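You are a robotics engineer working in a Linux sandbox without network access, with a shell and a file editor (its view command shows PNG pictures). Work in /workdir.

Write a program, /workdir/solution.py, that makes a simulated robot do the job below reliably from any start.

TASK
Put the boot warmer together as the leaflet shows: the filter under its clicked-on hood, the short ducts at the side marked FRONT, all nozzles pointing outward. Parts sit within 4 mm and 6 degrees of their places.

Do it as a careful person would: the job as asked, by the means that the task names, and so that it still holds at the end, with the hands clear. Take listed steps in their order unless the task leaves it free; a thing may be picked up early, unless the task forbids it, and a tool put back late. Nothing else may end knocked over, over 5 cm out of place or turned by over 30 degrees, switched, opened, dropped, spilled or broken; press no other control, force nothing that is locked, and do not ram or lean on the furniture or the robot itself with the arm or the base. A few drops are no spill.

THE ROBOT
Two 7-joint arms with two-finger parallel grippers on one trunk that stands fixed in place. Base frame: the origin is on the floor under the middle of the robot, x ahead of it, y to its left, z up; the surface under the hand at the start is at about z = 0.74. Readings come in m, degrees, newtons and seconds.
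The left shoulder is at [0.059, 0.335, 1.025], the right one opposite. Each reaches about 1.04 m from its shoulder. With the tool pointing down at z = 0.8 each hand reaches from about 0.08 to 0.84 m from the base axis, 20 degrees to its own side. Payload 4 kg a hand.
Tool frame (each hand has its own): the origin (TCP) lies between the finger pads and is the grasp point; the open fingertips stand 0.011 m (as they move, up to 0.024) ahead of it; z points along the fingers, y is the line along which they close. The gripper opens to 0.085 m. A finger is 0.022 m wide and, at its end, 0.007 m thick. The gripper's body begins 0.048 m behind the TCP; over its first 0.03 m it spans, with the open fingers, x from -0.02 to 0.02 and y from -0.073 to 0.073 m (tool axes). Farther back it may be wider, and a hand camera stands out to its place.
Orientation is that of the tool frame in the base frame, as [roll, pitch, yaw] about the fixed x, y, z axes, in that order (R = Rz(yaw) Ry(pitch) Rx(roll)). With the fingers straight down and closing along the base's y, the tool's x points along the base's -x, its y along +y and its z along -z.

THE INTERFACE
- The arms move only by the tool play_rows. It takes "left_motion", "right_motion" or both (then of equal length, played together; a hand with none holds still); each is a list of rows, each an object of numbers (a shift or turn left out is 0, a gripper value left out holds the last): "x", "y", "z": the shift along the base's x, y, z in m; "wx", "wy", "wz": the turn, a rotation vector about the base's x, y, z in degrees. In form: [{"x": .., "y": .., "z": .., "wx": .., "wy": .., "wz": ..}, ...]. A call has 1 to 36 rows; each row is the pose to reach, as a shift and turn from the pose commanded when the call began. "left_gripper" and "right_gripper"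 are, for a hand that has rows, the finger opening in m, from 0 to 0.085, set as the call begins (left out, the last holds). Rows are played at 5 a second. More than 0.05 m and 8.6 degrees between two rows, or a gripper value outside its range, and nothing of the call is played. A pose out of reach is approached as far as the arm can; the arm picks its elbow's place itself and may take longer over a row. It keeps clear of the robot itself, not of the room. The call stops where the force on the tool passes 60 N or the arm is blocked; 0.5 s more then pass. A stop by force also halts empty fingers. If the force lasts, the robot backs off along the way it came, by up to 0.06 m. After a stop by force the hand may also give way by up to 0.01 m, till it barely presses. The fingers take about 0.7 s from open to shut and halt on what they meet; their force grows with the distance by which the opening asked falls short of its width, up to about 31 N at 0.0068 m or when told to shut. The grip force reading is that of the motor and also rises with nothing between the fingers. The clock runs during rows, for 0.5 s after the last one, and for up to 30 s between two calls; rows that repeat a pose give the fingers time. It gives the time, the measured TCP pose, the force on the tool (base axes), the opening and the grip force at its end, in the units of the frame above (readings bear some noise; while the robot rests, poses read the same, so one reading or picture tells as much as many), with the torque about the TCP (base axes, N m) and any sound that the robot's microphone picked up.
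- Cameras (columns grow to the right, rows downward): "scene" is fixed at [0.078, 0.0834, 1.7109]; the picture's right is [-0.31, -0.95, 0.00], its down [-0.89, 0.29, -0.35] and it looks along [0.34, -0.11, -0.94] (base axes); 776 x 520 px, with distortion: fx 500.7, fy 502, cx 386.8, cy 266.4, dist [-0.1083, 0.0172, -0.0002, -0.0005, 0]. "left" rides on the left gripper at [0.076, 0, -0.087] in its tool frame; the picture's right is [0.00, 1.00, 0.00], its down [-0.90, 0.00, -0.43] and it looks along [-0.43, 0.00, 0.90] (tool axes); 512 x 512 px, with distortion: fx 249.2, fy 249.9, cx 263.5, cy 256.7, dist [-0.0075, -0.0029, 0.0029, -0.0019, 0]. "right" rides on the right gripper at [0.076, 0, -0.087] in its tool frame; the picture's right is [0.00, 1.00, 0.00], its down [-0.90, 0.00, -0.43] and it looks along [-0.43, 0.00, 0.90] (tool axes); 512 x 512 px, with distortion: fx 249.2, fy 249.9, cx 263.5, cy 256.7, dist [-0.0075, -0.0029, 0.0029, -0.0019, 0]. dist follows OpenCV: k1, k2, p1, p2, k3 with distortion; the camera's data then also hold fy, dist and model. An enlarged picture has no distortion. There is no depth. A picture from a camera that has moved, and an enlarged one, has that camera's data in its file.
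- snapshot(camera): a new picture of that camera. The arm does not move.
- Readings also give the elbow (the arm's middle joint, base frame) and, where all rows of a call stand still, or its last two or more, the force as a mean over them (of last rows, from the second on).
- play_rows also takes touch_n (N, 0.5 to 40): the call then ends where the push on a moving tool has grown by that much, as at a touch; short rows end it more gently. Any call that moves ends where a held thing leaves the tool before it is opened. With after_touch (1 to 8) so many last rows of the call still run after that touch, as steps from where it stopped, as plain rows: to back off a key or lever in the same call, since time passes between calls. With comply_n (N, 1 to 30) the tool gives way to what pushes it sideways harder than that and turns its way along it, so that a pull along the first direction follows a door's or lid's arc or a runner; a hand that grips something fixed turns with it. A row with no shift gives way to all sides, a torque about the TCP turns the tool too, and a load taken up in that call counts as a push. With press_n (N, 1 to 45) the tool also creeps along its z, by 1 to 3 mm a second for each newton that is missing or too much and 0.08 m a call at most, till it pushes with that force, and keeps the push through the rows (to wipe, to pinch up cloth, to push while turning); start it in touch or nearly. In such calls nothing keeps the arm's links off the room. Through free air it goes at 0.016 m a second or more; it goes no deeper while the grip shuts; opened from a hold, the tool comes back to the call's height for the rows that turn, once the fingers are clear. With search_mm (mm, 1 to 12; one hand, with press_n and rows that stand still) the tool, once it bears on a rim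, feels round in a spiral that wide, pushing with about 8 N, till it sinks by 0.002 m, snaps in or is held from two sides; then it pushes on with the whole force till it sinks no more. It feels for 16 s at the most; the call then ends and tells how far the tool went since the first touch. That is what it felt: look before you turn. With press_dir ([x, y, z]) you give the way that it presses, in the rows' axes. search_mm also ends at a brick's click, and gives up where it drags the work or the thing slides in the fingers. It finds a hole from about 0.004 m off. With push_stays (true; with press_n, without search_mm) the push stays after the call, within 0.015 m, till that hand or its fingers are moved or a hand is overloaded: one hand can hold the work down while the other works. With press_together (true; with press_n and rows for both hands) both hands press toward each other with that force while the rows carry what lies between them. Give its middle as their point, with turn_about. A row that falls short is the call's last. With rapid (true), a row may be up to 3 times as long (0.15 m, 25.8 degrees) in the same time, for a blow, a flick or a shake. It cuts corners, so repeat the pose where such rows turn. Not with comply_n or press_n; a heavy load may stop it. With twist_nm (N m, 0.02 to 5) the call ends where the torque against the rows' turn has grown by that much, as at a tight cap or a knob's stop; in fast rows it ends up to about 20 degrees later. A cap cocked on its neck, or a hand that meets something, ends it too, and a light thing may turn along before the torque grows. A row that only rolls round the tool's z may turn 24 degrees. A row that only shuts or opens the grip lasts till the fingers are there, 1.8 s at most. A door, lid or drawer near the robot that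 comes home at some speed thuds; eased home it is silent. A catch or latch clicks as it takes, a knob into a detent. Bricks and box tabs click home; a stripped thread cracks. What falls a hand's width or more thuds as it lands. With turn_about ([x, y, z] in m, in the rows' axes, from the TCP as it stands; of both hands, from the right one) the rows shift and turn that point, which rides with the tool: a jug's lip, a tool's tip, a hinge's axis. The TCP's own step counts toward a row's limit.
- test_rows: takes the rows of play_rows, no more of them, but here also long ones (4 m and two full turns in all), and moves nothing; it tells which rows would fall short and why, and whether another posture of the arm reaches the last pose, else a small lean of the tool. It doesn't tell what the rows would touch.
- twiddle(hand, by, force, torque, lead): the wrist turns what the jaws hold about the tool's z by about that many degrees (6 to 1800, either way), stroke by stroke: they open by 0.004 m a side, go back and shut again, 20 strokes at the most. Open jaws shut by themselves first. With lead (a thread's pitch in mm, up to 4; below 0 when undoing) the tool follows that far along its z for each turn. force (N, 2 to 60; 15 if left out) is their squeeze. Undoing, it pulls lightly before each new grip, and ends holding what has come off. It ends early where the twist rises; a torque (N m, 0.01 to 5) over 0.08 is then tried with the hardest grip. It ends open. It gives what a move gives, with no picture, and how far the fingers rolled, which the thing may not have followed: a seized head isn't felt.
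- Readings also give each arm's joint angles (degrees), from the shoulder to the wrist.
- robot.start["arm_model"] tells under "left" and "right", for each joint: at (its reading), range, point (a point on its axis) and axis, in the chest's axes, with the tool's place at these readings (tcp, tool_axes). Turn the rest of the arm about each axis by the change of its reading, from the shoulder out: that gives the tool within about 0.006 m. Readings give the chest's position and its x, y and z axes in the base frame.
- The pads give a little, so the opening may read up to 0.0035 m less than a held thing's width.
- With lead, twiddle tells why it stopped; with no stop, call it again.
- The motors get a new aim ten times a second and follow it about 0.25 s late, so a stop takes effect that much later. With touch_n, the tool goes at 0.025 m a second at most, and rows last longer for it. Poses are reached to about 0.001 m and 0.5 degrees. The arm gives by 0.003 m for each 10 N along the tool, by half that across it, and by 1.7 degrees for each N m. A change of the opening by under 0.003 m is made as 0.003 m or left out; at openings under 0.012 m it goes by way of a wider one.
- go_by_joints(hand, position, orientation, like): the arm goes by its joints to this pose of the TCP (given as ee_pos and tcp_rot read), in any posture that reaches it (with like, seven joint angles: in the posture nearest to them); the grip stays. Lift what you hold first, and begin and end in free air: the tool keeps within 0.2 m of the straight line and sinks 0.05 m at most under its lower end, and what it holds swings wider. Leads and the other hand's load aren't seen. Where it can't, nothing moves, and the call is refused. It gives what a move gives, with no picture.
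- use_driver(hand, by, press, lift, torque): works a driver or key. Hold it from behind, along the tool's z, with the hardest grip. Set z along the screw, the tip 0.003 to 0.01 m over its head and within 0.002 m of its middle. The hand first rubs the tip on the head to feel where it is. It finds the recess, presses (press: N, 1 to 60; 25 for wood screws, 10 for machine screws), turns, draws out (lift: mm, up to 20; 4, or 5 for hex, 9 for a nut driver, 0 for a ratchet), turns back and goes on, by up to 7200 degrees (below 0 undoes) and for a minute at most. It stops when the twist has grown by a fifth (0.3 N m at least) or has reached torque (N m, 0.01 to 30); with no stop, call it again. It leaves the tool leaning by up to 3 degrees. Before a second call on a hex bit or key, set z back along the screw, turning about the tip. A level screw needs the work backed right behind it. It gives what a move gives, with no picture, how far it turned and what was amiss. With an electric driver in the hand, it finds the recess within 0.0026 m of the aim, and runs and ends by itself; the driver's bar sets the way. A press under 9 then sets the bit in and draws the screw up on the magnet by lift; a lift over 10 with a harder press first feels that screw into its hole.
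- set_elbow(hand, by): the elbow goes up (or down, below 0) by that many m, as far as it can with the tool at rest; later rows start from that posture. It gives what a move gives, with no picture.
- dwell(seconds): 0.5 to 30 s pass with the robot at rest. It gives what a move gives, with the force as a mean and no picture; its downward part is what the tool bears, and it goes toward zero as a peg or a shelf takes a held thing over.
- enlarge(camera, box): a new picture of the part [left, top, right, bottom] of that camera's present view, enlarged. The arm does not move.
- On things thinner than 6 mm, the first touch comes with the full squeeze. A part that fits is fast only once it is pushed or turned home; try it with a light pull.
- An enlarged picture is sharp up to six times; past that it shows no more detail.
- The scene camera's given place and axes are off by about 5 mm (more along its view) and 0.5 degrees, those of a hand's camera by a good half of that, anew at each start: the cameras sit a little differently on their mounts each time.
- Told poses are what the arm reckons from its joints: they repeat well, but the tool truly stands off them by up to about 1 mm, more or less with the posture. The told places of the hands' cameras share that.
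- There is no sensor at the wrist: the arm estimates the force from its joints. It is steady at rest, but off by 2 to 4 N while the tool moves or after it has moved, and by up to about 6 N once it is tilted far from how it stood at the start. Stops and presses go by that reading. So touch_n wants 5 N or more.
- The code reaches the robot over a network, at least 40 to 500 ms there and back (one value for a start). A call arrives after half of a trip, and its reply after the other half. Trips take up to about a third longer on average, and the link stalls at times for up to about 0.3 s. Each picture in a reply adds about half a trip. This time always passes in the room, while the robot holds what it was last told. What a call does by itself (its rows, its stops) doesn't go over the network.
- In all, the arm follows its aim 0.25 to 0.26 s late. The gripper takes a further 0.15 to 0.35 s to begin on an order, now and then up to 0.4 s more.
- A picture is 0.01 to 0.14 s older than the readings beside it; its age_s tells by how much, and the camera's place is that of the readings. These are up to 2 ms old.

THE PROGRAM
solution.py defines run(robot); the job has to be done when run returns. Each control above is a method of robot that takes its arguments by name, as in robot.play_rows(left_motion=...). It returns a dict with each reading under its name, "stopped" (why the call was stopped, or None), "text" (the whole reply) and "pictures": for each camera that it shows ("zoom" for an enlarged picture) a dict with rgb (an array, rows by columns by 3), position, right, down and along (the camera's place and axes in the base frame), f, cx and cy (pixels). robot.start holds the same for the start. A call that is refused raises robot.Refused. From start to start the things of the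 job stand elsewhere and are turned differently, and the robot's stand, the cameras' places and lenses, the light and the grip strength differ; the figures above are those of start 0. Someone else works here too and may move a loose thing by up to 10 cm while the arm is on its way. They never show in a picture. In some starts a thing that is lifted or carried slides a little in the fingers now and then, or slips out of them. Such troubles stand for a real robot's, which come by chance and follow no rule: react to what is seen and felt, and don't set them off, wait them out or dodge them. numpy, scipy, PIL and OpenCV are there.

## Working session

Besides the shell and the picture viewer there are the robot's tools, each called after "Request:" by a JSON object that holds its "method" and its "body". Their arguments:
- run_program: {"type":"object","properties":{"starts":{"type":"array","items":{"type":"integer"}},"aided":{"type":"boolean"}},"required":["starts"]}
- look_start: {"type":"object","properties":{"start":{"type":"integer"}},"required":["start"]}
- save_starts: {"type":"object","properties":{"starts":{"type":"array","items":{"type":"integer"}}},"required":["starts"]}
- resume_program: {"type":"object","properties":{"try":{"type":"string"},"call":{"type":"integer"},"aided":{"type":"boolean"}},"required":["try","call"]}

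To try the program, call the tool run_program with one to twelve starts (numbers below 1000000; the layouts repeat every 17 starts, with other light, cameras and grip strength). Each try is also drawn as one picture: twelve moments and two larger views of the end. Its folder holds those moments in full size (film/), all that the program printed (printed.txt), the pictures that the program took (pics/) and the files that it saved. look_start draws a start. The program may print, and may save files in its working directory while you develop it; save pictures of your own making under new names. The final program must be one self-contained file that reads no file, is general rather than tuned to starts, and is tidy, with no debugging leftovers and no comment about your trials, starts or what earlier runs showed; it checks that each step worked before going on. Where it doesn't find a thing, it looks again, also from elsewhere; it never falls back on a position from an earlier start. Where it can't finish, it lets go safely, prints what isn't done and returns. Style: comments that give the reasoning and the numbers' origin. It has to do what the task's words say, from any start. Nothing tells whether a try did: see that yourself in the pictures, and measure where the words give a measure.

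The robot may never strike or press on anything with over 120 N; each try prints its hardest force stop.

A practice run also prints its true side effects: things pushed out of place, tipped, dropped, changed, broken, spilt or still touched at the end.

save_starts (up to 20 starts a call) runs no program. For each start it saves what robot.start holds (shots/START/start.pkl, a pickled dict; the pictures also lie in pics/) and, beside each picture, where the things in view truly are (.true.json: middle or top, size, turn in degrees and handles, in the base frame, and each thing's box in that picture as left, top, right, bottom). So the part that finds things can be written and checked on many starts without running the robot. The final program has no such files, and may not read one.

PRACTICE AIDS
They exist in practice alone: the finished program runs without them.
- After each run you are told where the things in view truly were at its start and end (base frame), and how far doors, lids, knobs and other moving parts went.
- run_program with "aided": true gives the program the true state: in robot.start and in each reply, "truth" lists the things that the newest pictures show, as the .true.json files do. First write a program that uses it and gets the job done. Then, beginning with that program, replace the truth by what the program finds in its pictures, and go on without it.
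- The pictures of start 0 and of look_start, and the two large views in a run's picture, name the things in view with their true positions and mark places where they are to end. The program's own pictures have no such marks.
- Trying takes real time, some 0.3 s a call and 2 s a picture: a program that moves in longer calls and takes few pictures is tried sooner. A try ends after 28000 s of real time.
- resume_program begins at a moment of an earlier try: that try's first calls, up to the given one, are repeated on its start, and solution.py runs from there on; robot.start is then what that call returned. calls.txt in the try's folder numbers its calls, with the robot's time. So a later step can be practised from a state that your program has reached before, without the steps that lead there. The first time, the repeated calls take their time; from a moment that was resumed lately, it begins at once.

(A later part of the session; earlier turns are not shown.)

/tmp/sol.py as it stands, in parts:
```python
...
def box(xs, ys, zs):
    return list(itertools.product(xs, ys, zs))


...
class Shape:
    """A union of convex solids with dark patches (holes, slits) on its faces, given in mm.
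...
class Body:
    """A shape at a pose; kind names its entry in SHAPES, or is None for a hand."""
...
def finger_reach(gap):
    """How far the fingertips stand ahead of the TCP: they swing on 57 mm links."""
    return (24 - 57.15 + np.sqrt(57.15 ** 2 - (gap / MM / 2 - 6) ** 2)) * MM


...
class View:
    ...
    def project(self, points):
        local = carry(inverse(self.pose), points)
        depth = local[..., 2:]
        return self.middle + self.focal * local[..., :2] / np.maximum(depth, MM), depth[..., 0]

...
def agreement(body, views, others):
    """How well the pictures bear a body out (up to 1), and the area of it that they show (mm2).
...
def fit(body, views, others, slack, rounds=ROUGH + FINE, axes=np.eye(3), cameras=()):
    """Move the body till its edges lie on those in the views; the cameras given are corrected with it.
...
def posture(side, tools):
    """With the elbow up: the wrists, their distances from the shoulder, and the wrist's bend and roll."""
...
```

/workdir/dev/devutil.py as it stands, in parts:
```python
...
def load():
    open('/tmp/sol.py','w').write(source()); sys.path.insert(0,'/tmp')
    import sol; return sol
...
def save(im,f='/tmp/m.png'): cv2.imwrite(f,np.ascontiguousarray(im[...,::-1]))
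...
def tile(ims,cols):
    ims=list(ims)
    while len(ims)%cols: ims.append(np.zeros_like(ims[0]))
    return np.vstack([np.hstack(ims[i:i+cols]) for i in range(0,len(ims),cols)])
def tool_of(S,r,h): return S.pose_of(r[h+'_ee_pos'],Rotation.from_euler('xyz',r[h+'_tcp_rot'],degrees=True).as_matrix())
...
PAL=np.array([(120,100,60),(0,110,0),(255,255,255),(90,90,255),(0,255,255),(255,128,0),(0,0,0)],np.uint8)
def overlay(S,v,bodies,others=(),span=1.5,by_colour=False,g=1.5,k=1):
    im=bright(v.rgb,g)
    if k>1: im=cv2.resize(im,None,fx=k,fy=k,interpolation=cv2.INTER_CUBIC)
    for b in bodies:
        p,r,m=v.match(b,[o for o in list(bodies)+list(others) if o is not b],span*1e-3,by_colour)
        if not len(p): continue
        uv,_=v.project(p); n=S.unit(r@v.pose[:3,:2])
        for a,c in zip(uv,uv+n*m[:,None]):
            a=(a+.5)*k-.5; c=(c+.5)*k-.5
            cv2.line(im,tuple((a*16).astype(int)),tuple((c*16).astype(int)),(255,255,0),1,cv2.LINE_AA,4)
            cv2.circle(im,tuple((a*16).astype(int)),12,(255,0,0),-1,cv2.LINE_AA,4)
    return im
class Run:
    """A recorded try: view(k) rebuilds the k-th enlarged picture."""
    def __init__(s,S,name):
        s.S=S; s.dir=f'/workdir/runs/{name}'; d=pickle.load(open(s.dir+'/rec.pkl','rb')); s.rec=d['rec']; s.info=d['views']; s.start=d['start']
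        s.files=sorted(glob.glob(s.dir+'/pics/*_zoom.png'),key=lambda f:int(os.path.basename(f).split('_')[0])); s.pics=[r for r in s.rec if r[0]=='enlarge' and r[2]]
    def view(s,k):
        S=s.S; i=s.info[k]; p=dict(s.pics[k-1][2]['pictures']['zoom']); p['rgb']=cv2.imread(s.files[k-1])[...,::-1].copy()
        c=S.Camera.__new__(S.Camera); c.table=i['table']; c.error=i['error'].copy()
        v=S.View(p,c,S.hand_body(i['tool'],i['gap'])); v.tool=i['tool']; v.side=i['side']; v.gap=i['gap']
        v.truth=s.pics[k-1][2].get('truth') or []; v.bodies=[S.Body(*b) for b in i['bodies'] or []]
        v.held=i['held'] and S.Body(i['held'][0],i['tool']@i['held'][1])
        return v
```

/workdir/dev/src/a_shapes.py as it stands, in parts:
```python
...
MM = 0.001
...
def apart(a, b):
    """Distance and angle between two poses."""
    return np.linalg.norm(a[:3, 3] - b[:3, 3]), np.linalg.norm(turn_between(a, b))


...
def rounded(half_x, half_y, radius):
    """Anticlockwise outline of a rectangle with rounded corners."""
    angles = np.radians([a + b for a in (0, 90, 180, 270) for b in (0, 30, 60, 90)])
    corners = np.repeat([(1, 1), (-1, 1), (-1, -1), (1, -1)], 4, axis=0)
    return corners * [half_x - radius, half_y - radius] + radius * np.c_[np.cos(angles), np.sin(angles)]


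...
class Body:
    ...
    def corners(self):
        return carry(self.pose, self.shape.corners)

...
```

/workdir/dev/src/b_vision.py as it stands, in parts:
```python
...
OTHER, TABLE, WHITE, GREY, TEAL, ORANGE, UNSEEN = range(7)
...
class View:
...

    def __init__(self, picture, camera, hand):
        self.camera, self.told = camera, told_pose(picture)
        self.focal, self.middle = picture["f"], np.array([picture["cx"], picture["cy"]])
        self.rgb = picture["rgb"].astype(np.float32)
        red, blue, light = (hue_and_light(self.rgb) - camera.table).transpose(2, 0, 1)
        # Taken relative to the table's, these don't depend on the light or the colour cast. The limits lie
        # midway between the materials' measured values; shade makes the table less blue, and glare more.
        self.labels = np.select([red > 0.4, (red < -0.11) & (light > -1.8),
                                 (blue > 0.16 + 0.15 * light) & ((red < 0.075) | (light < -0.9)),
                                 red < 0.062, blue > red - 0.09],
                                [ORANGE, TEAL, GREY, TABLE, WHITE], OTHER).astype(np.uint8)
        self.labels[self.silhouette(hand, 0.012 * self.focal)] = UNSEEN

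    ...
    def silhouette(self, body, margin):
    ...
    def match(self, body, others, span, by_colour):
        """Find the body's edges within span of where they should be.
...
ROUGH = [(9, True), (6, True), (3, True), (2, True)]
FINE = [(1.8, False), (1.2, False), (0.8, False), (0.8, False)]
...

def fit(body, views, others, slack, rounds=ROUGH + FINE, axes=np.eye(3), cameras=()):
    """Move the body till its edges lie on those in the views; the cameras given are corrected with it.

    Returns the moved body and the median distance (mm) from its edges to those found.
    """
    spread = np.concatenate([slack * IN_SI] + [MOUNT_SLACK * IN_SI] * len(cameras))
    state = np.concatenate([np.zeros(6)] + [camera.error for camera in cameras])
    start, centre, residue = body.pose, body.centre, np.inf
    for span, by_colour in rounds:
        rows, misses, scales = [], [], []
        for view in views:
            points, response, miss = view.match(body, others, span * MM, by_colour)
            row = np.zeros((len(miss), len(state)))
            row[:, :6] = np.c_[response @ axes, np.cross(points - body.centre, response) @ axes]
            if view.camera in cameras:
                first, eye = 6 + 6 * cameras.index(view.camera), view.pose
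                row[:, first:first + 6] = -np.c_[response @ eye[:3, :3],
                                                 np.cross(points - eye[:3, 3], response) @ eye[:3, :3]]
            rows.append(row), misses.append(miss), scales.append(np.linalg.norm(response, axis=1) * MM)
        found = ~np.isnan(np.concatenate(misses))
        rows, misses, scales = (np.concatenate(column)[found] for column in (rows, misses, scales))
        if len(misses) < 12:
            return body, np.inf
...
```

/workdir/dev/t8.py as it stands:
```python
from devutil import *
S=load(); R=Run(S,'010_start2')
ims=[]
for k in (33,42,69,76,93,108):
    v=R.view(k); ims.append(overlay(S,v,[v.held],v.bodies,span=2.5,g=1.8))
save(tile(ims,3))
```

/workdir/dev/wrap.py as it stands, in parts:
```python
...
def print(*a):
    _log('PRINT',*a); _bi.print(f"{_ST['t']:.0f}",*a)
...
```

View /tmp/m.png

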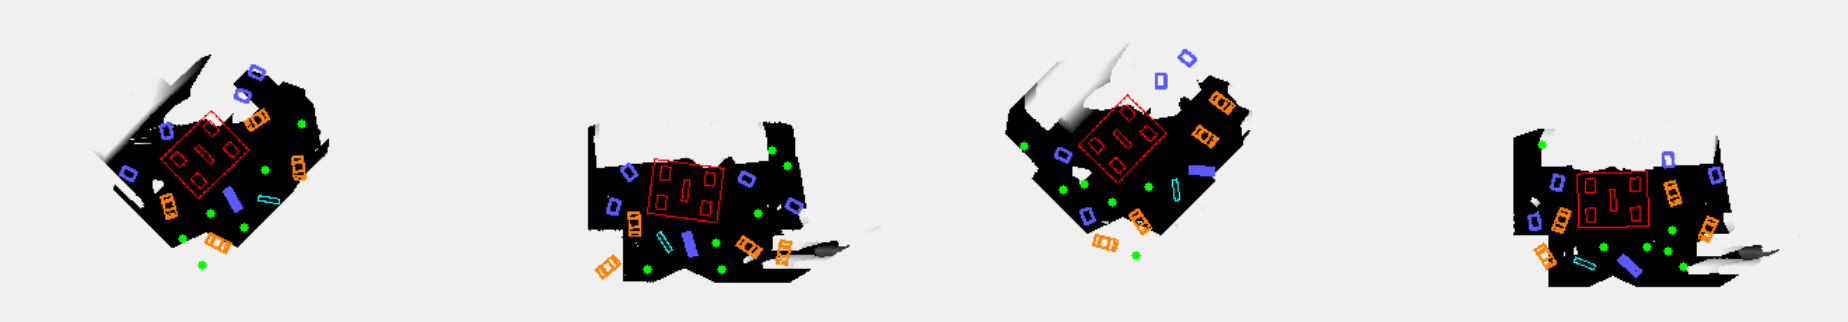

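```bash
cd /workdir/dev && python3 - <<'E'
s=open('devutil.py').read()
s=s.replace("            cv2.line(im,tuple((a*16).astype(int)),tuple((c*16).astype(int)),(255,255,0),1,cv2.LINE_AA,4)\n            cv2.circle(im,tuple((a*16).astype(int)),12,(255,0,0),-1,cv2.LINE_AA,4)",
"            ok=np.isfinite(c).all()\n            if ok: cv2.line(im,tuple((a*16).astype(int).tolist()),tuple((c*16).astype(int).tolist()),(255,255,0),1,cv2.LINE_AA,4)\n            cv2.circle(im,tuple((a*16).astype(int).tolist()),14,(0,255,0) if ok else (255,0,255),-1,cv2.LINE_AA,4)")
open('devutil.py','w').write(s)
E
python3 t8.py
```

```text
(no output)
```

View /tmp/m.png

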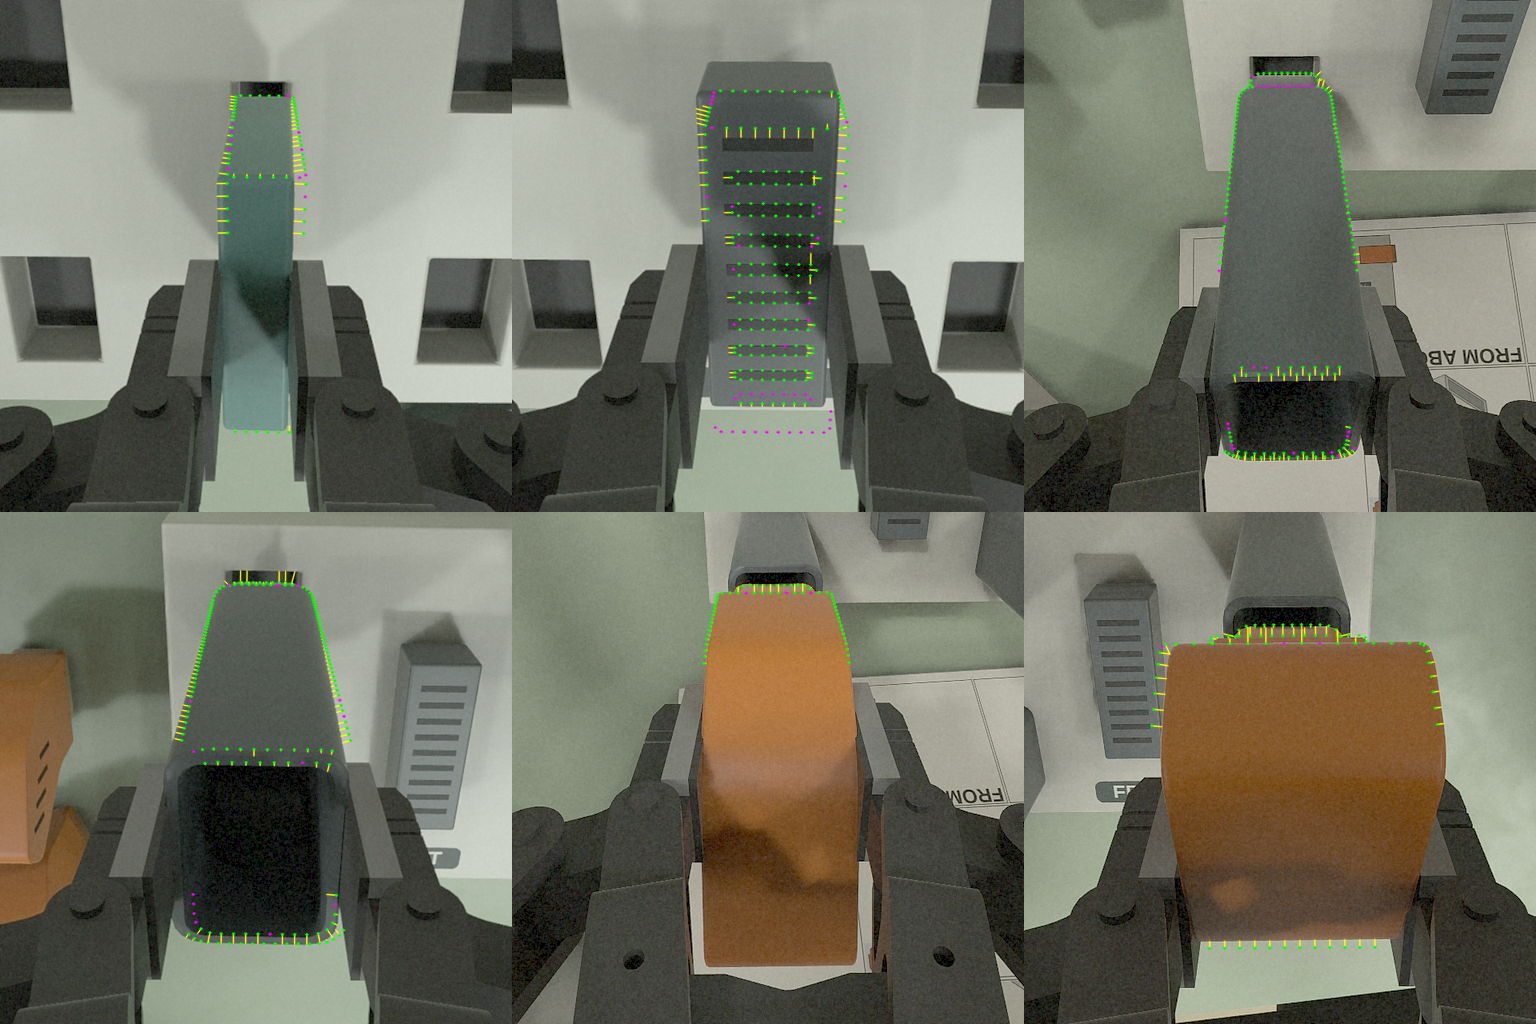

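```bash
cd /workdir/dev && cat > calls.py <<'E'
from devutil import *
S=load(); R=Run(S,sys.argv[1]); a,b=int(sys.argv[2]),int(sys.argv[3])
for n in range(a,b+1):
    name,k,r=R.rec[n-1]
    if name!='play_rows': print(n,name,k); continue
    h='left' if 'left_motion' in k else 'right'; m=k[h+'_motion']
    f=lambda w:[round(w[c]*(1e3 if len(c)==1 else 1),1) for c in('x','y','z','wx','wy','wz')]
    print(n,h,len(m),'first',f(m[0]),'last',f(m[-1]),{a:b for a,b in k.items() if 'motion' not in a})
    if r:
        t=tool_of(S,r,h); p=S.posture(h,t)
        print('    ->',r['t'],r[h+'_ee_pos'],r[h+'_tcp_rot'],'j',r[h+'_joint angles'],'model len/bend/roll',np.round(p[1],3),np.round(p[2:]),r['stopped'])
        if 'text' in sys.argv: print(r['text'])
E
python3 calls.py 010_start0 115 117; python3 calls.py 010_start0 180 184;  python3 calls.py 010_start2 528 531
```

```text
115 left 1 first [0.0, 0.0, 0.0, 0.0, 0.0, 0.0] last [0.0, 0.0, 0.0, 0.0, 0.0, 0.0] {'left_gripper': 0.0369}
    -> 217.0 [0.524, 0.064, 0.8292] [-179.6, -0.7, -83.4] j [5.7, 51.2, -44.2, 84.7, 38.8, 59.3, 24.5] model len/bend/roll 0.546 [51. 54.] None
116 left 6 first [0.0, 0.0, 15.0, 0.0, 0.0, 0.0] last [0.0, 0.0, 60.0, 0.0, 0.0, 0.0] {}
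    -> 218.9 [0.5257, 0.0633, 0.8739] [-179.6, -0.7, -83.4] j [5.2, 48.0, -45.9, 81.6, 35.9, 64.8, 26.9] model len/bend/roll 0.559 [58. 54.] None
117 left 1 first [0.0, 0.0, 0.0, 0.0, 0.0, 0.0] last [0.0, 0.0, 0.0, 0.0, 0.0, 0.0] {'left_gripper': 0.0489}
    -> 220.1 [0.5257, 0.0633, 0.8738] [-179.7, -0.7, -83.4] j [5.2, 48.0, -45.9, 81.6, 35.9, 64.8, 26.9] model len/bend/roll 0.559 [58. 54.] None
180 left 10 first [10.0, 6.0, 0.2, -2.0, 0.2, 7.0] last [100.2, 60.0, 0.2, -19.4, -9.3, 69.3] {}
    -> 357.4 [0.6446, 0.3076, 1.1104] [179.9, 25.2, 150.0] j [0.9, 22.1, 10.0, 72.5, -20.6, 66.4, -137.2] model len/bend/roll 0.598 [  65. -141.] None
181 left 3 first [-0.3, 0.1, -0.4, 0.0, 0.2, -0.0] last [-0.3, 0.1, -0.4, 0.0, 0.2, -0.0] {}
    -> 358.6 [0.6445, 0.3074, 1.1099] [179.9, 25.2, 149.9] j [0.9, 22.1, 10.0, 72.6, -20.5, 66.4, -137.1] model len/bend/roll 0.597 [  65. -141.] None
182 enlarge {'camera': 'left', 'box': [0, 0, 512, 512]}
183 left 20 first [-4.9, 2.0, 0.1, 0.2, 0.3, -7.3] last [-97.7, 39.2, 0.1, 9.6, -2.2, -146.0] {}
    -> 363.0 [0.5696, 0.3382, 1.111] [179.5, 18.8, 38.4] j [-11.2, 43.1, -13.7, 34.7, -2.9, 117.6, -39.6] model len/bend/roll 0.702 [118. -36.] None
184 left 20 first [-27.6, 10.3, -1.0, 0.8, -1.2, -42.2] last [-120.4, 47.5, -1.0, 9.9, 8.7, 178.3] {}
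528 left 3 first [-0.2, -0.0, 9.9, -0.0, 0.0, 0.0] last [-0.6, -0.1, 29.8, -0.1, 0.0, 0.0] {}
    -> 922.6 [0.5421, 0.2294, 0.8458] [-179.9, 0.0, -9.4] j [157.7, -49.2, 124.6, 94.9, 45.5, 61.1, -37.9] model len/bend/roll 0.511 [50. -3.] None
529 left 4 first [0.0, 0.0, 30.3, 0.0, 0.0, 0.0] last [0.0, 0.0, 121.2, 0.0, 0.0, 0.0] {}
    -> 924.1 [0.542, 0.2302, 0.9677] [-179.9, 0.0, -9.4] j [155.1, -40.5, 118.2, 84.9, 36.2, 76.3, -30.3] model len/bend/roll 0.555 [68. -3.] None
530 left 7 first [-9.1, -33.1, -0.7, -0.0, 0.0, 0.1] last [-64.3, -226.6, -0.7, -0.1, 0.0, 1.0] {}
    -> 926.3 [0.4884, 0.04, 0.9661] [179.6, 0.0, -8.9] j [175.4, -58.4, 92.1, 79.9, 58.3, 93.2, -66.8] model len/bend/roll 0.577 [ 70. -25.] None
531 left 11 first [-11.7, 2.3, 0.0, 0.0, -0.0, -7.4] last [-128.4, 24.8, 0.0, 0.3, -0.3, -81.1] {}
    -> 929.4 [0.3598, 0.0649, 0.9666] [179.9, 0.0, -89.5] j [172.0, -60.8, 74.9, 103.0, 57.9, 96.4, -11.3] model len/bend/roll 0.476 [62. 48.] None
```

```bash
cd /workdir/dev && cat > t8.py <<'E'
from devutil import *
S=load()
ims=[]
for name,k in (('010_start0',23),('010_start2',40)):
    R=Run(S,name); v=R.view(k); h=[b for b in v.bodies if b.kind=='hood'][0]; o=[b for b in v.bodies if b is not h]
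    ims.append(overlay(S,v,[h],o,span=5,by_colour=True,g=1.8)); ims.append(PAL[v.labels])
    f=S.fit(h,[v],o,S.STANDING,[(3,False)]+S.FINE)[0]; print((f.centre-h.centre)*1e3,S.agreement(f,[v],o))
    ims.append(overlay(S,v,[f],o,span=1.5,g=1.8))
save(tile(ims,3))
E
python3 t8.py
```

```text
[-0.45701175  0.32911033  0.02523405] (np.float64(0.8783392235738171), np.float64(1710.8000057942436))
[ 1.05847411  1.66873876 -0.03140255] (np.float64(0.8657153828335792), np.float64(1709.1748738770752))
```

View /tmp/m.png

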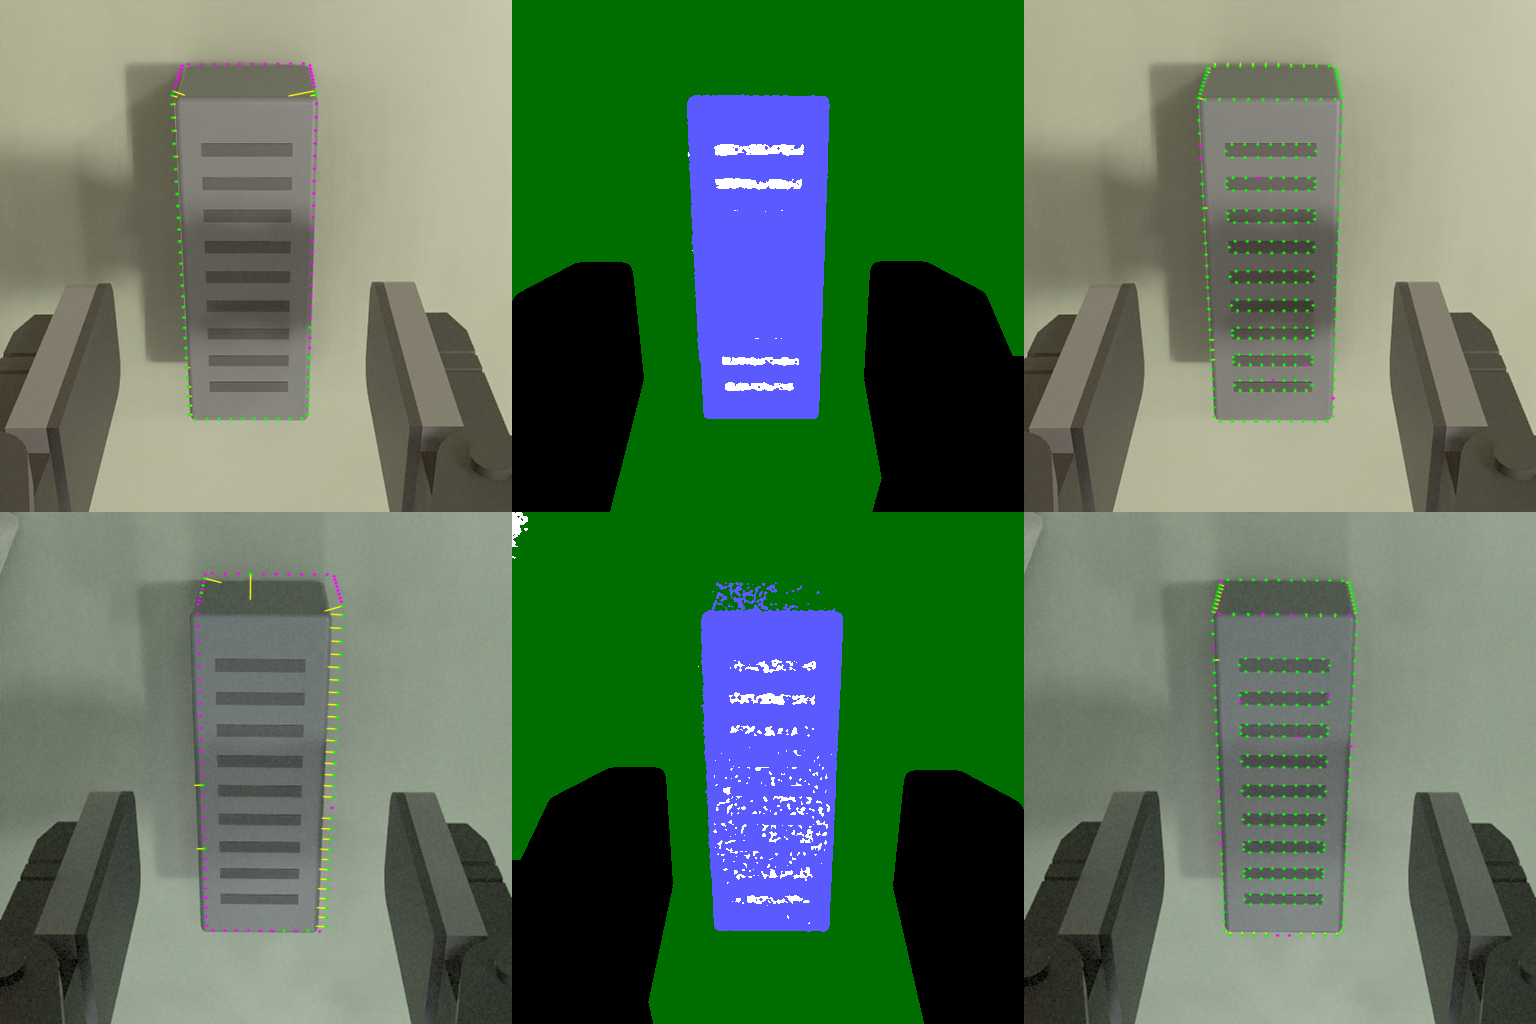

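```bash
cd /workdir/dev && python3 calls.py 010_start0 114 116 text | cut -c1-400 | grep -v '^right\|^chest' ; python3 - <<'E'
from devutil import *
S=load(); R=Run(S,'010_start2')
for h in('left','right'):
  last=None
  for n,(name,k,r) in enumerate(R.rec,1):
    if r and h+'_motion' in k:
        j=np.array(r[h+'_joint angles'])
        if last is None or abs(j-last)[[0,2]].max()>30: print(h,n,np.round(r[h+'_ee_pos'],2),np.round(r[h+'_tcp_rot']),j.round(),np.round(r[h+'_elbow'],2)); last=j
print(R.start['arm_model']['left'])
E
```

```text
114 left 4 first [0.0, 0.0, 0.0, 0.0, 0.0, 0.0] last [0.0, 0.0, 0.0, 0.0, 0.0, 0.0] {'press_n': 27, 'press_dir': [0, 0, -1]}
    -> 214.4 [0.5259, 0.0628, 0.829] [-179.6, -0.7, -83.3] j [5.8, 51.5, -44.2, 84.2, 39.0, 59.5, 24.5] model len/bend/roll 0.548 [51. 53.] None
t: 214.4
left_ee_pos: [0.5259, 0.0628, 0.829]
left_tcp_rot: [-179.6, -0.7, -83.3]
left_contact_force: [-6.8, 4.8, 26.1]
left_mean force: [-6.57, 4.69, 25.67]
left_ft_torque: [0.27, 0.16, 0.13]
left_finger_gap: 0.0249
left_finger_force: 31.5
left_joint angles: [5.8, 51.5, -44.2, 84.2, 39.0, 59.5, 24.5]
left_elbow: [0.386, 0.3041, 1.29]
left joints allow a turn about the tool's z of: [170.0, -270.0]
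115 left 1 first [0.0, 0.0, 0.0, 0.0, 0.0, 0.0] last [0.0, 0.0, 0.0, 0.0, 0.0, 0.0] {'left_gripper': 0.0369}
    -> 217.0 [0.524, 0.064, 0.8292] [-179.6, -0.7, -83.4] j [5.7, 51.2, -44.2, 84.7, 38.8, 59.3, 24.5] model len/bend/roll 0.546 [51. 54.] None
t: 217.0
left_ee_pos: [0.524, 0.064, 0.8292]
left_tcp_rot: [-179.6, -0.7, -83.4]
left_contact_force: [0.0, -1.4, -0.6]
left_mean force: [-0.58, -0.75, -0.13]
left_ft_torque: [0.29, 0.0, -0.03]
left_finger_gap: 0.0369
left_finger_force: 0.0
left_joint angles: [5.7, 51.2, -44.2, 84.7, 38.8, 59.3, 24.5]
left_elbow: [0.3839, 0.3051, 1.292]
left joints allow a turn about the tool's z of: [170.0, -270.0]
heard: snap
116 left 6 first [0.0, 0.0, 15.0, 0.0, 0.0, 0.0] last [0.0, 0.0, 60.0, 0.0, 0.0, 0.0] {}
    -> 218.9 [0.5257, 0.0633, 0.8739] [-179.6, -0.7, -83.4] j [5.2, 48.0, -45.9, 81.6, 35.9, 64.8, 26.9] model len/bend/roll 0.559 [58. 54.] None
t: 218.9
left_ee_pos: [0.5257, 0.0633, 0.8739]
left_tcp_rot: [-179.6, -0.7, -83.4]
left_contact_force: [0.4, -0.8, -2.1]
left_mean force: [0.12, -0.64, -1.99]
left_ft_torque: [0.11, 0.11, -0.01]
left_finger_gap: 0.0369
left_finger_force: 0.0
left_joint angles: [5.2, 48.0, -45.9, 81.6, 35.9, 64.8, 26.9]
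left_elbow: [0.3692, 0.3091, 1.31]
left joints allow a turn about the tool's z of: [170.0, -270.0]
left 8 [0.5  0.28 1.11] [-180.    0.  180.] [-33.  36. -80.  71.  36.  99. 143.] [0.26 0.47 1.37]
left 13 [0.46 0.09 1.11] [-180.   -0.  -10.] [  9.  24. -37.  68.  14.  92. -33.] [0.23 0.31 1.41]
left 22 [0.31 0.49 1.12] [-180.    1.  -68.] [-46.  -2. -14.  95.   0.  87. 100.] [0.04 0.32 1.44]
left 57 [0.38 0.2  1.12] [-180.   12. -155.] [-19.   0. -50.  94.  10.  79. 123.] [0.05 0.34 1.45]
left 61 [0.46 0.09 1.11] [-180.   -0.  -10.] [ 17.  23. -24.  68.   9.  91. -28.] [0.22 0.29 1.41]
left 186 [0.32 0.48 1.12] [-180.    1.  -68.] [-30.  -2.   0.  95.   1.  87.  98.] [0.04 0.33 1.45]
left 215 [ 0.4  -0.04  0.92] [-180.   14.   37.] [ 70.  44.  57.  85. -48.  81. -43.] [0.17 0.05 1.32]
left 296 [0.62 0.21 1.12] [-180.    0.  -26.] [ 31.  47.  71.  37. -48. 114.  34.] [0.33 0.18 1.31]
left 358 [0.6  0.31 1.12] [180.   0. -25.] [160. -39. 128.  49.  30. 103.   8.] [0.31 0.4  1.36]
left 386 [0.28 0.52 1.12] [180.   0. -90.] [ 77. -45.  55.  97.  38. 108.  72.] [0.   0.62 1.33]
left 452 [0.38 0.2  1.12] [ 180.   12. -155.] [124. -19.  71.  97.  30.  87. 100.] [0.14 0.43 1.43]
left 455 [0.46 0.09 1.11] [180.   0. -10.] [176. -29. 121.  70.  24.  94. -39.] [0.26 0.33 1.4 ]
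left 462 [0.31 0.48 1.12] [-180.    1.  -68.] [ 75. -33.  63.  97.  30.  98.  56.] [0.01 0.55 1.38]
left 492 [0.45 0.24 1.12] [-180.    0. -166.] [141. -40.  79.  81.  41. 104. 113.] [0.27 0.49 1.35]
left 504 [0.57 0.13 1.01] [180.   0. -23.] [176. -41. 131.  67.  30.  85. -17.] [0.33 0.34 1.34]
left 530 [0.49 0.04 0.97] [180.   0.  -9.] [175. -58.  92.  80.  58.  93. -67.] [0.42 0.35 1.25]
left 539 [0.38 0.2  1.11] [ 180.   12. -155.] [140. -35.  65.  99.  44.  99.  81.] [0.25 0.48 1.37]
left 542 [0.46 0.09 1.11] [180.   0. -10.] [176. -28. 122.  70.  24.  94. -38.] [0.25 0.33 1.4 ]
left 550 [0.32 0.49 1.12] [-180.    0.  -68.] [ 73. -30.  65.  96.  28.  97.  60.] [0.01 0.53 1.39]
left 618 [0.55 0.25 1.11] [180.   5.  80.] [ 41.  39.  78.  63. -44. 106. -58.] [0.27 0.16 1.35]
right 5 [ 0.44 -0.14  1.12] [ 180.    0. -180.] [  4.  17. -32.  75.   9.  90. 145.] [ 0.18 -0.33  1.43]
right 6 [ 0.28 -0.52  1.12] [-180.   -0.   90.] [-35.  -3.   6.  96.   0.  87. 131.] [ 0.04 -0.32  1.44]
right 25 [ 0.38 -0.08  1.12] [-180.   12.  155.] [ 12.  13. -46.  83.  22.  86.  97.] [ 0.15 -0.32  1.43]
right 29 [0.46 0.03 1.11] [180.   0.  10.] [ 37.  33. -13.  50.   7.  98. -36.] [ 0.25 -0.2   1.38]
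right 41 [ 0.38 -0.08  1.11] [-180.   12.  155.] [  9.  14. -48.  85.  22.  84.  97.] [ 0.16 -0.32  1.43]
right 45 [0.46 0.03 1.11] [180.   0.  10.] [ 35.  33. -14.  50.   8.  98. -36.] [ 0.25 -0.2   1.38]
right 54 [ 0.32 -0.47  1.12] [180.   1.  68.] [-21.  -4.   7.  96.   1.  87.  95.] [ 0.04 -0.33  1.44]
right 189 [ 0.38 -0.08  1.12] [180.  12. 155.] [ 20.  12. -34.  83.  18.  85. 101.] [ 0.14 -0.31  1.44]
right 195 [ 0.55 -0.13  1.11] [-180.    5.  -80.] [ 27.  30.  14.  56. -12.  95. -95.] [ 0.25 -0.24  1.39]
right 199 [ 0.31 -0.47  1.12] [-180.    0.   68.] [-10.  -4.  17.  96.   2.  87.  95.] [ 0.03 -0.33  1.44]
right 258 [ 0.63 -0.1   1.12] [-180.   20.  160.] [ 25.  33.  -9.  51.  21.  84. 128.] [ 0.27 -0.24  1.38]
right 294 [ 0.28 -0.52  1.12] [-180.    0.   90.] [-12.  -4.  27.  97.   2.  87. 128.] [ 0.03 -0.33  1.44]
right 330 [ 0.54 -0.16  1.12] [-180.    0.   38.] [22. 28.  4. 57. -2. 96. 19.] [ 0.24 -0.26  1.4 ]
right 356 [ 0.28 -0.52  1.12] [180.   0.  90.] [ 38. -14.  63.  98.  12.  89. 114.] [-0.01 -0.4   1.43]
right 389 [ 0.49 -0.09  0.87] [-180.    0.    4.] [ 49.  38.  32.  94. -23.  56.  -6.] [ 0.24 -0.14  1.36]
right 401 [ 0.55 -0.02  1.01] [-180.   -0.  150.] [ 32.  40.   0.  55.  -0.  86. 118.] [ 0.29 -0.19  1.35]
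right 444 [ 0.55 -0.13  1.11] [-180.    5.  -80.] [ 38.  32.  39.  56. -24.  98. -87.] [ 0.24 -0.2   1.38]
right 553 [ 0.38 -0.08  1.12] [-180.   12.  155.] [ 46.   9.  -1.  84.  12.  83. 107.] [ 0.11 -0.29  1.44]
right 559 [ 0.55 -0.13  1.11] [-180.    5.  -80.] [ 41.  33.  45.  56. -28.  99. -85.] [ 0.24 -0.18  1.38]
right 625 [ 0.38 -0.08  1.12] [-180.   12.  155.] [ 51.  10.   6.  84.  10.  83. 109.] [ 0.11 -0.28  1.44]
right 631 [ 0.55 -0.13  1.11] [-180.    5.  -80.] [ 44.  35.  53.  56. -33. 100. -82.] [ 0.24 -0.17  1.37]
right 636 [ 0.44 -0.1   1.11] [180.   9.  67.] [47. 25. 22. 65. -3. 99. 40.] [ 0.19 -0.2   1.41]
right 646 [ 0.65 -0.19  1.11] [-180.   25. -150.] [  44.   32.   65.   72.  -47.   76. -133.] [ 0.23 -0.18  1.38]
right 649 [ 0.57 -0.22  1.11] [-180.   19.  -33.] [  0.  45. -16.  32.  -3. 118. -47.] [ 0.36 -0.33  1.32]
{'at': [-35.53, 40.66, -78.18, 84.85, 39.54, 86.24, 138.13], 'range': [[-175.0, 175.0], [-126.0, 126.0], [-175.0, 175.0], [2.0, 145.0], [-175.0, 175.0], [-117.0, 117.0], [-175.0, 175.0]], 'point': [[0.06, 0.33, -0.1284], [0.0569, 0.3344, 0.0], [0.1647, 0.4192, 0.1596], [0.2732, 0.4951, 0.3232], [0.4244, 0.3517, 0.3138], [0.5026, 0.2807, 0.3069], [0.5022, 0.28, 0.1395]], 'axis': [[0.0, 0.0, -1.0], [-0.5811, 0.8138, 0.0], [0.5303, 0.3786, 0.7585], [0.4853, 0.5981, -0.6378], [0.74, -0.6695, -0.0648], [0.6707, 0.7417, -0.0033], [-0.0016, -0.003, -1.0]], 'slides': [False, False, False, False, False, False, False], 'tcp': [0.502, 0.2796, -0.0026], 'tool_axes': [[-1.0, 0.0045, 0.0016], [0.0045, 1.0, -0.003], [-0.0016, -0.003, -1.0]]}
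```

```bash
cd /workdir/dev && cat > t9.py <<'E'
from devutil import *
S=load()
def pads(gap,tool,dx=0,dz=0):
    inner,tip=gap/2*1e3,S.finger_reach(gap)*1e3+dz
    return S.Body(None,tool,S.Shape([S.box((-11+dx,11+dx),(s*inner,s*(inner+7)),(tip-37.5,tip)) for s in(1,-1)],spacing=1.5))
ims=[]
for name,k in (('010_start0',18),('010_start2',31),('010_start2',81),('010_start2',89)):
    R=Run(S,name); v=R.view(k); v.labels[:]=0; b=pads(v.gap,v.tool); print(v.gap,v.focal)
    im=overlay(S,v,[b],span=2,g=2.2,k=2); uv=v.project(b.corners)[0]; print(uv.min(0),uv.max(0))
    ims.append(im[400:1024])
save(tile(ims,2))
E
python3 t9.py
```

```text
0.0315 805.1
[ 49.92586771 280.87482419] [423.33175491 566.09968675]
0.0324 805.1
[ 80.62149982 280.36681101] [462.91452991 567.29232947]
0.0508 896.0
[-38.24787428 300.70085808] [578.57737579 635.9347437 ]
0.0444 949.4
[-17.70307045 323.10383091] [558.19889587 667.55484165]
```

View /tmp/m.png

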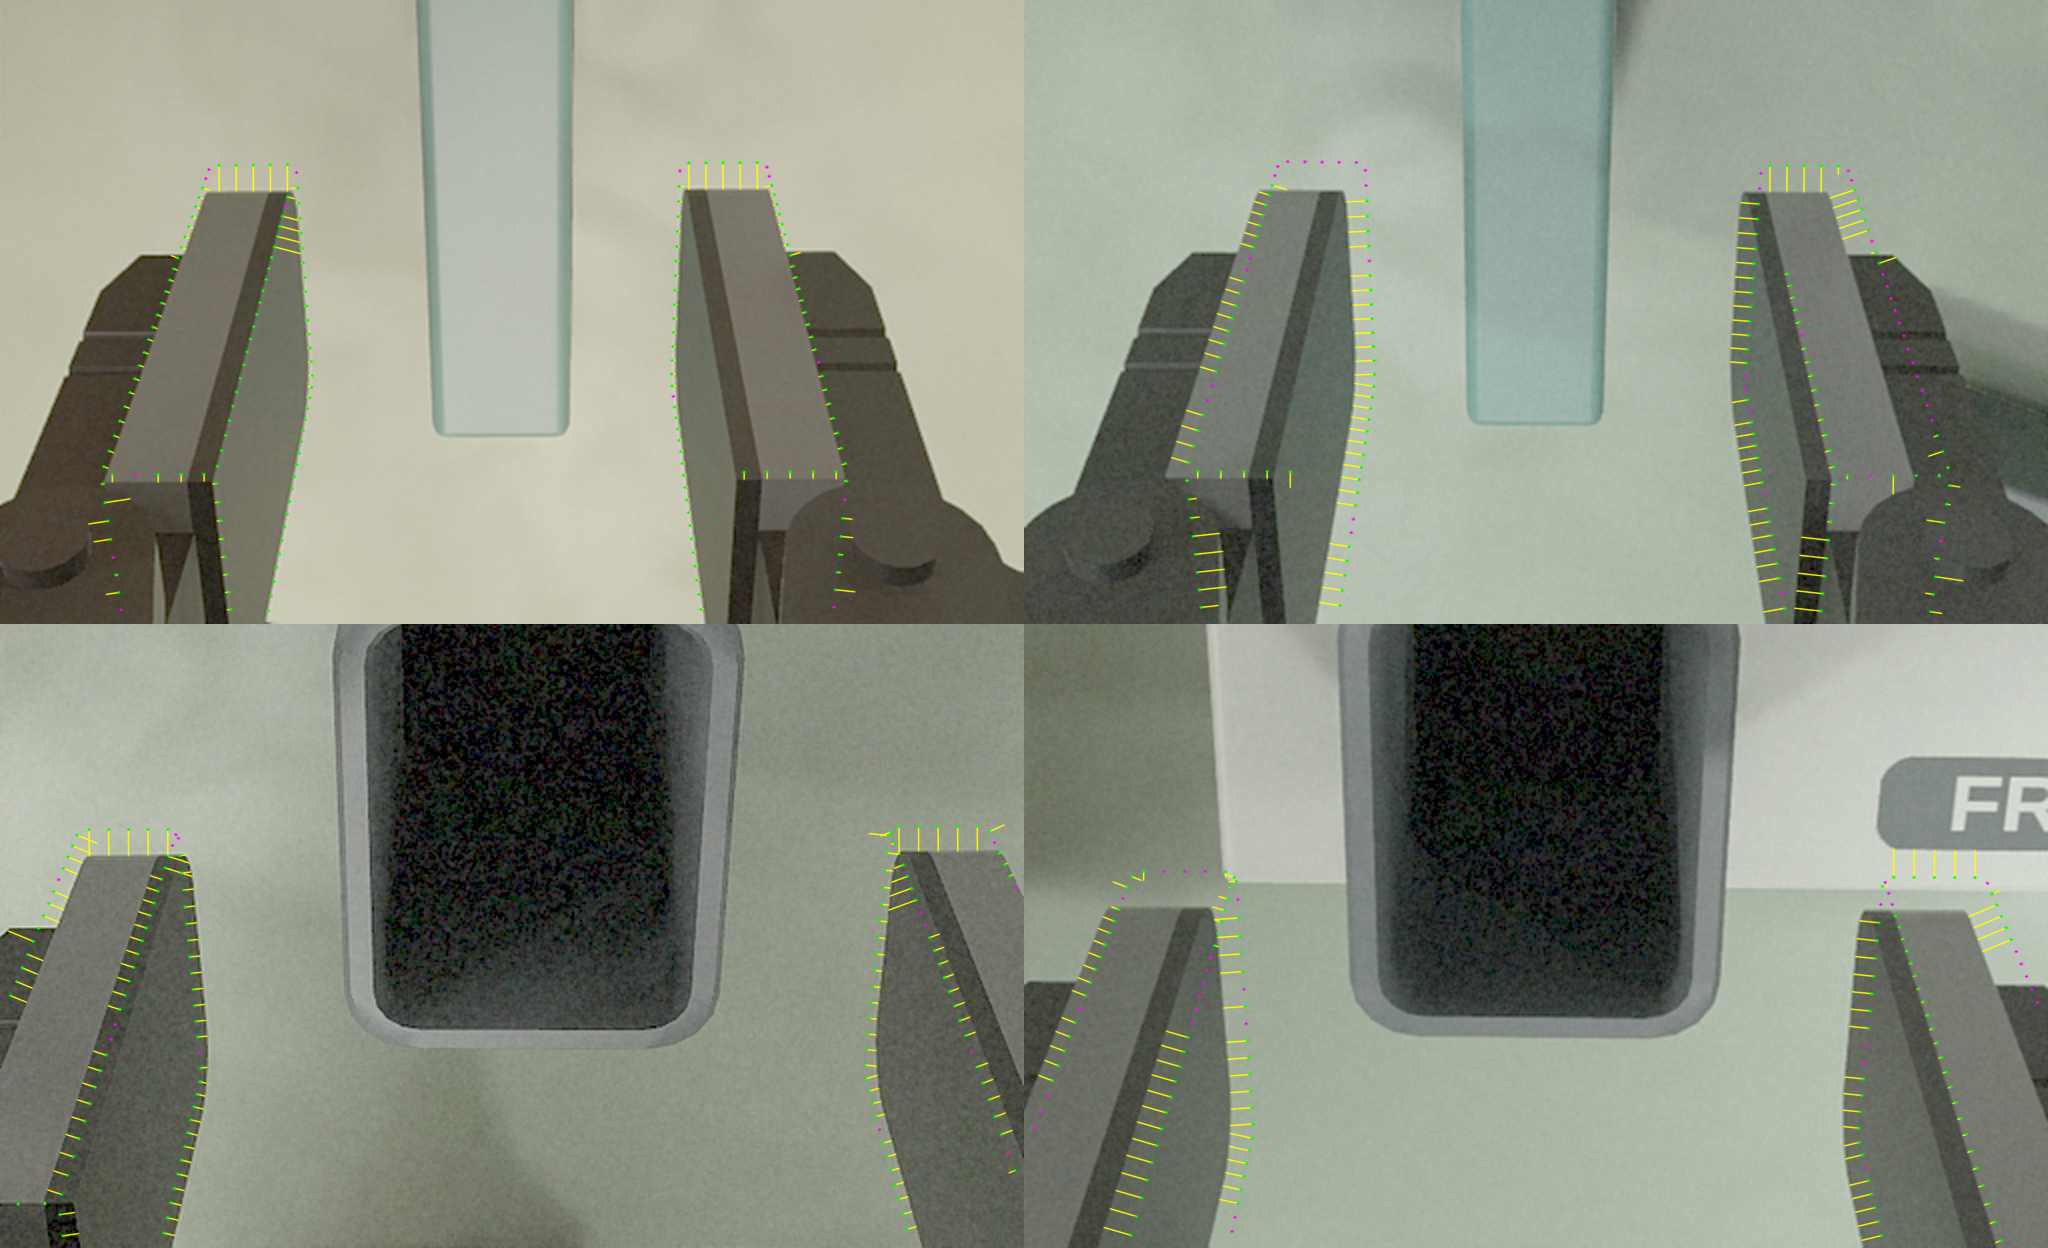

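```bash
cd /workdir/dev && python3 - <<'E'
import re
p='src/b_vision.py'; s=open(p).read()
s=s.replace('''def fit(body, views, others, slack, rounds=ROUGH + FINE, axes=np.eye(3), cameras=()):
    """Move the body till its edges lie on those in the views; the cameras given are corrected with it.

    Returns the moved body and the median distance (mm) from its edges to those found.
    """''','''def fit(body, views, others, slack, rounds=ROUGH + FINE, axes=np.eye(3), cameras=(), fixed=()):
    """Move the body till its edges lie on those in the views; the cameras given are corrected with it.

    fixed are pairs of a view and a body of known pose in it, which bear on the cameras alone.
    Returns the moved body and the median distance (mm) from its edges to those found.
    """''')
s=s.replace('''        for view in views:
            points, response, miss = view.match(body, others, span * MM, by_colour)
            row = np.zeros((len(miss), len(state)))
            row[:, :6] = np.c_[response @ axes, np.cross(points - body.centre, response) @ axes]
''','''        for view, target in [(view, body) for view in views] + list(fixed):
            points, response, miss = view.match(target, others, span * MM, by_colour)
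            row = np.zeros((len(miss), len(state)))
            row[:, :6] = np.c_[response @ axes, np.cross(points - body.centre, response) @ axes] * (target is body)
''')
s=s.replace('''    def __init__(self, picture, camera, hand):
        self.camera''','''    def __init__(self, picture, camera, hand=None):
        self.camera''')
s=s.replace('''        self.labels[self.silhouette(hand, 0.012 * self.focal)] = UNSEEN''','''        if hand:
            self.labels[self.silhouette(hand, 0.012 * self.focal)] = UNSEEN''')
open(p,'w').write(s)
p='src/a_shapes.py'; s=open(p).read()
s+='''

def pads_body(tool, gap, radius=5, dz=0):
    """The two finger pads alone, as exactly as a camera sees them: plates with rounded corners."""
    inner, tip = gap / MM / 2, finger_reach(gap) / MM + dz
    profile = [(x, tip - 20 + z) for x, z in rounded(11, 20, radius) if z > 0] + [(-11, tip - 37.5), (11, tip - 37.5)]
    return Body(None, tool, Shape([[(x, s * y, z) for x, z in profile for y in (inner, inner + 7)] for s in (1, -1)]))
'''
open(p,'w').write(s)
E
cat > t9.py <<'E'
from devutil import *
S=load()
ims=[]
for name,cal,pad in (('010_start0',range(6,17,2),(18,23)),('010_start2',range(6,17,2),(31,40,81,74,86)),('010_start2',range(19,30,2),(31,40,81,74,86))):
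    R=Run(S,name); V=[R.view(k) for k in cal]; print([ (v.side,int(v.focal)) for v in V])
    base=S.Body('base',[b for b in R.view(pad[0]).bodies if b.kind=='base'][0].pose)
    for use in ([],pad[:1]+pad[2:3],pad[1:3]):
        cams={}
        for v in V: v.camera=cams.setdefault(v.side,v.camera); v.camera.error=np.zeros(6)
        fixed=[]
        for k in use:
            v=R.view(k); v.labels[:]=0; v.camera=cams[v.side]; fixed.append((v,S.pads_body(v.tool,v.gap)))
        b,res=S.fit(base,V,[],S.STANDING,[(7,False),(4,False),(2,False)]+S.FINE,cameras=list(cams.values()),fixed=fixed)
        print(use,res.round(3),(b.centre*1e3).round(1),[(c.error/S.IN_SI).round(2).tolist() for c in cams.values()])
        print('   ',[(round(r,2),round(S.apart(a.pose,b.pose)[0]*1e3,1)) for a,r in (S.fit(b,[v],[],S.STANDING,[(5,False)]+S.FINE) for v in V)])
        if use and len(ims)<4: ims.append(overlay(S,fixed[0][0],[fixed[0][1]],span=1,g=2.2,k=2)[480:1024])
save(tile(ims,2))
E
python3 t9.py | sed 's/np.float64//g'
```

```text
[('left', 659), ('left', 552), ('left', 756), ('right', 629), ('right', 610), ('right', 805)]
[] 0.094 [524.2  57.7 767.9] [[3.72, 1.54, -5.15, -0.1, -0.16, 0.26], [-2.41, -0.76, -1.9, 0.14, -0.25, -0.2]]
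    [((0.05), (0.1)), ((0.08), (0.1)), ((0.11), (0.1)), ((0.06), (0.1)), ((0.07), (0.1)), ((0.11), (0.1))]
(18,) 0.096 [524.2  57.7 767.9] [[3.78, 1.07, -5.13, -0.16, -0.17, 0.26], [-2.41, -0.73, -1.9, 0.15, -0.25, -0.2]]
    [((0.06), (0.1)), ((0.07), (0.2)), ((0.11), (0.1)), ((0.06), (0.1)), ((0.07), (0.1)), ((0.11), (0.1))]
(23,) 0.102 [524.1  57.7 767.9] [[3.35, 1.74, -4.82, -0.07, -0.13, 0.29], [-2.58, -0.62, -1.92, 0.15, -0.22, -0.22]]
    [((0.07), (0.1)), ((0.07), (0.2)), ((0.09), (0.1)), ((0.07), (0.2)), ((0.07), (0.1)), ((0.11), (0.1))]
[('left', 632), ('left', 642), ('left', 871), ('right', 648), ('right', 604), ('right', 794)]
[] 0.082 [528.4  59.9 767.9] [[-2.72, 1.24, -5.47, -0.01, 0.46, -0.39], [-1.78, -0.13, -3.83, -0.21, 0.36, 0.27]]
    [((0.2), (2.2)), ((0.05), (0.1)), ((0.08), (0.0)), ((0.08), (0.1)), ((0.05), (0.0)), ((0.07), (0.0))]
(31, 81) 0.079 [528.5  60.  768. ] [[-0.19, 1.46, -5.78, 0.01, 0.15, -0.59], [-2.3, -0.32, -4.15, -0.24, 0.41, 0.3]]
    [((0.09), (2.0)), ((0.06), (0.1)), ((0.06), (0.1)), ((0.06), (0.1)), ((0.04), (0.1)), ((0.06), (0.0))]
(40, 81) 0.074 [528.4  60.  767.9] [[-0.08, 1.58, -5.43, 0.03, 0.13, -0.59], [-2.34, -0.33, -4.13, -0.25, 0.43, 0.26]]
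    [((0.1), (1.9)), ((0.07), (0.1)), ((0.07), (0.1)), ((0.06), (0.0)), ((0.04), (0.1)), ((0.06), (0.0))]
[('right', 648), ('right', 601), ('right', 790), ('left', 629), ('left', 642), ('left', 871)]
[] 0.096 [528.3  60.1 767.9] [[-1.38, -0.38, -3.81, -0.23, 0.3, 0.25], [-2.19, 2.27, -5.06, 0.11, 0.36, -0.49]]
    [((0.07), (0.2)), ((0.05), (0.2)), ((0.07), (0.2)), ((0.2), (1.3)), ((0.06), (0.0)), ((0.08), (0.1))]
(31, 81) 0.101 [528.4  60.2 768. ] [[-2.27, -0.32, -4.14, -0.24, 0.4, 0.28], [-0.05, 1.58, -5.4, 0.03, 0.09, -0.64]]
    [((0.07), (0.2)), ((0.05), (0.2)), ((0.06), (0.2)), ((0.08), (1.9)), ((0.06), (0.1)), ((0.07), (0.2))]
(40, 81) 0.104 [528.3  60.2 768. ] [[-2.29, -0.32, -4.13, -0.24, 0.4, 0.27], [0.01, 1.66, -5.26, 0.05, 0.08, -0.65]]
    [((0.07), (0.2)), ((0.05), (0.2)), ((0.06), (0.2)), ((0.08), (1.9)), ((0.07), (0.1)), ((0.07), (0.2))]
```

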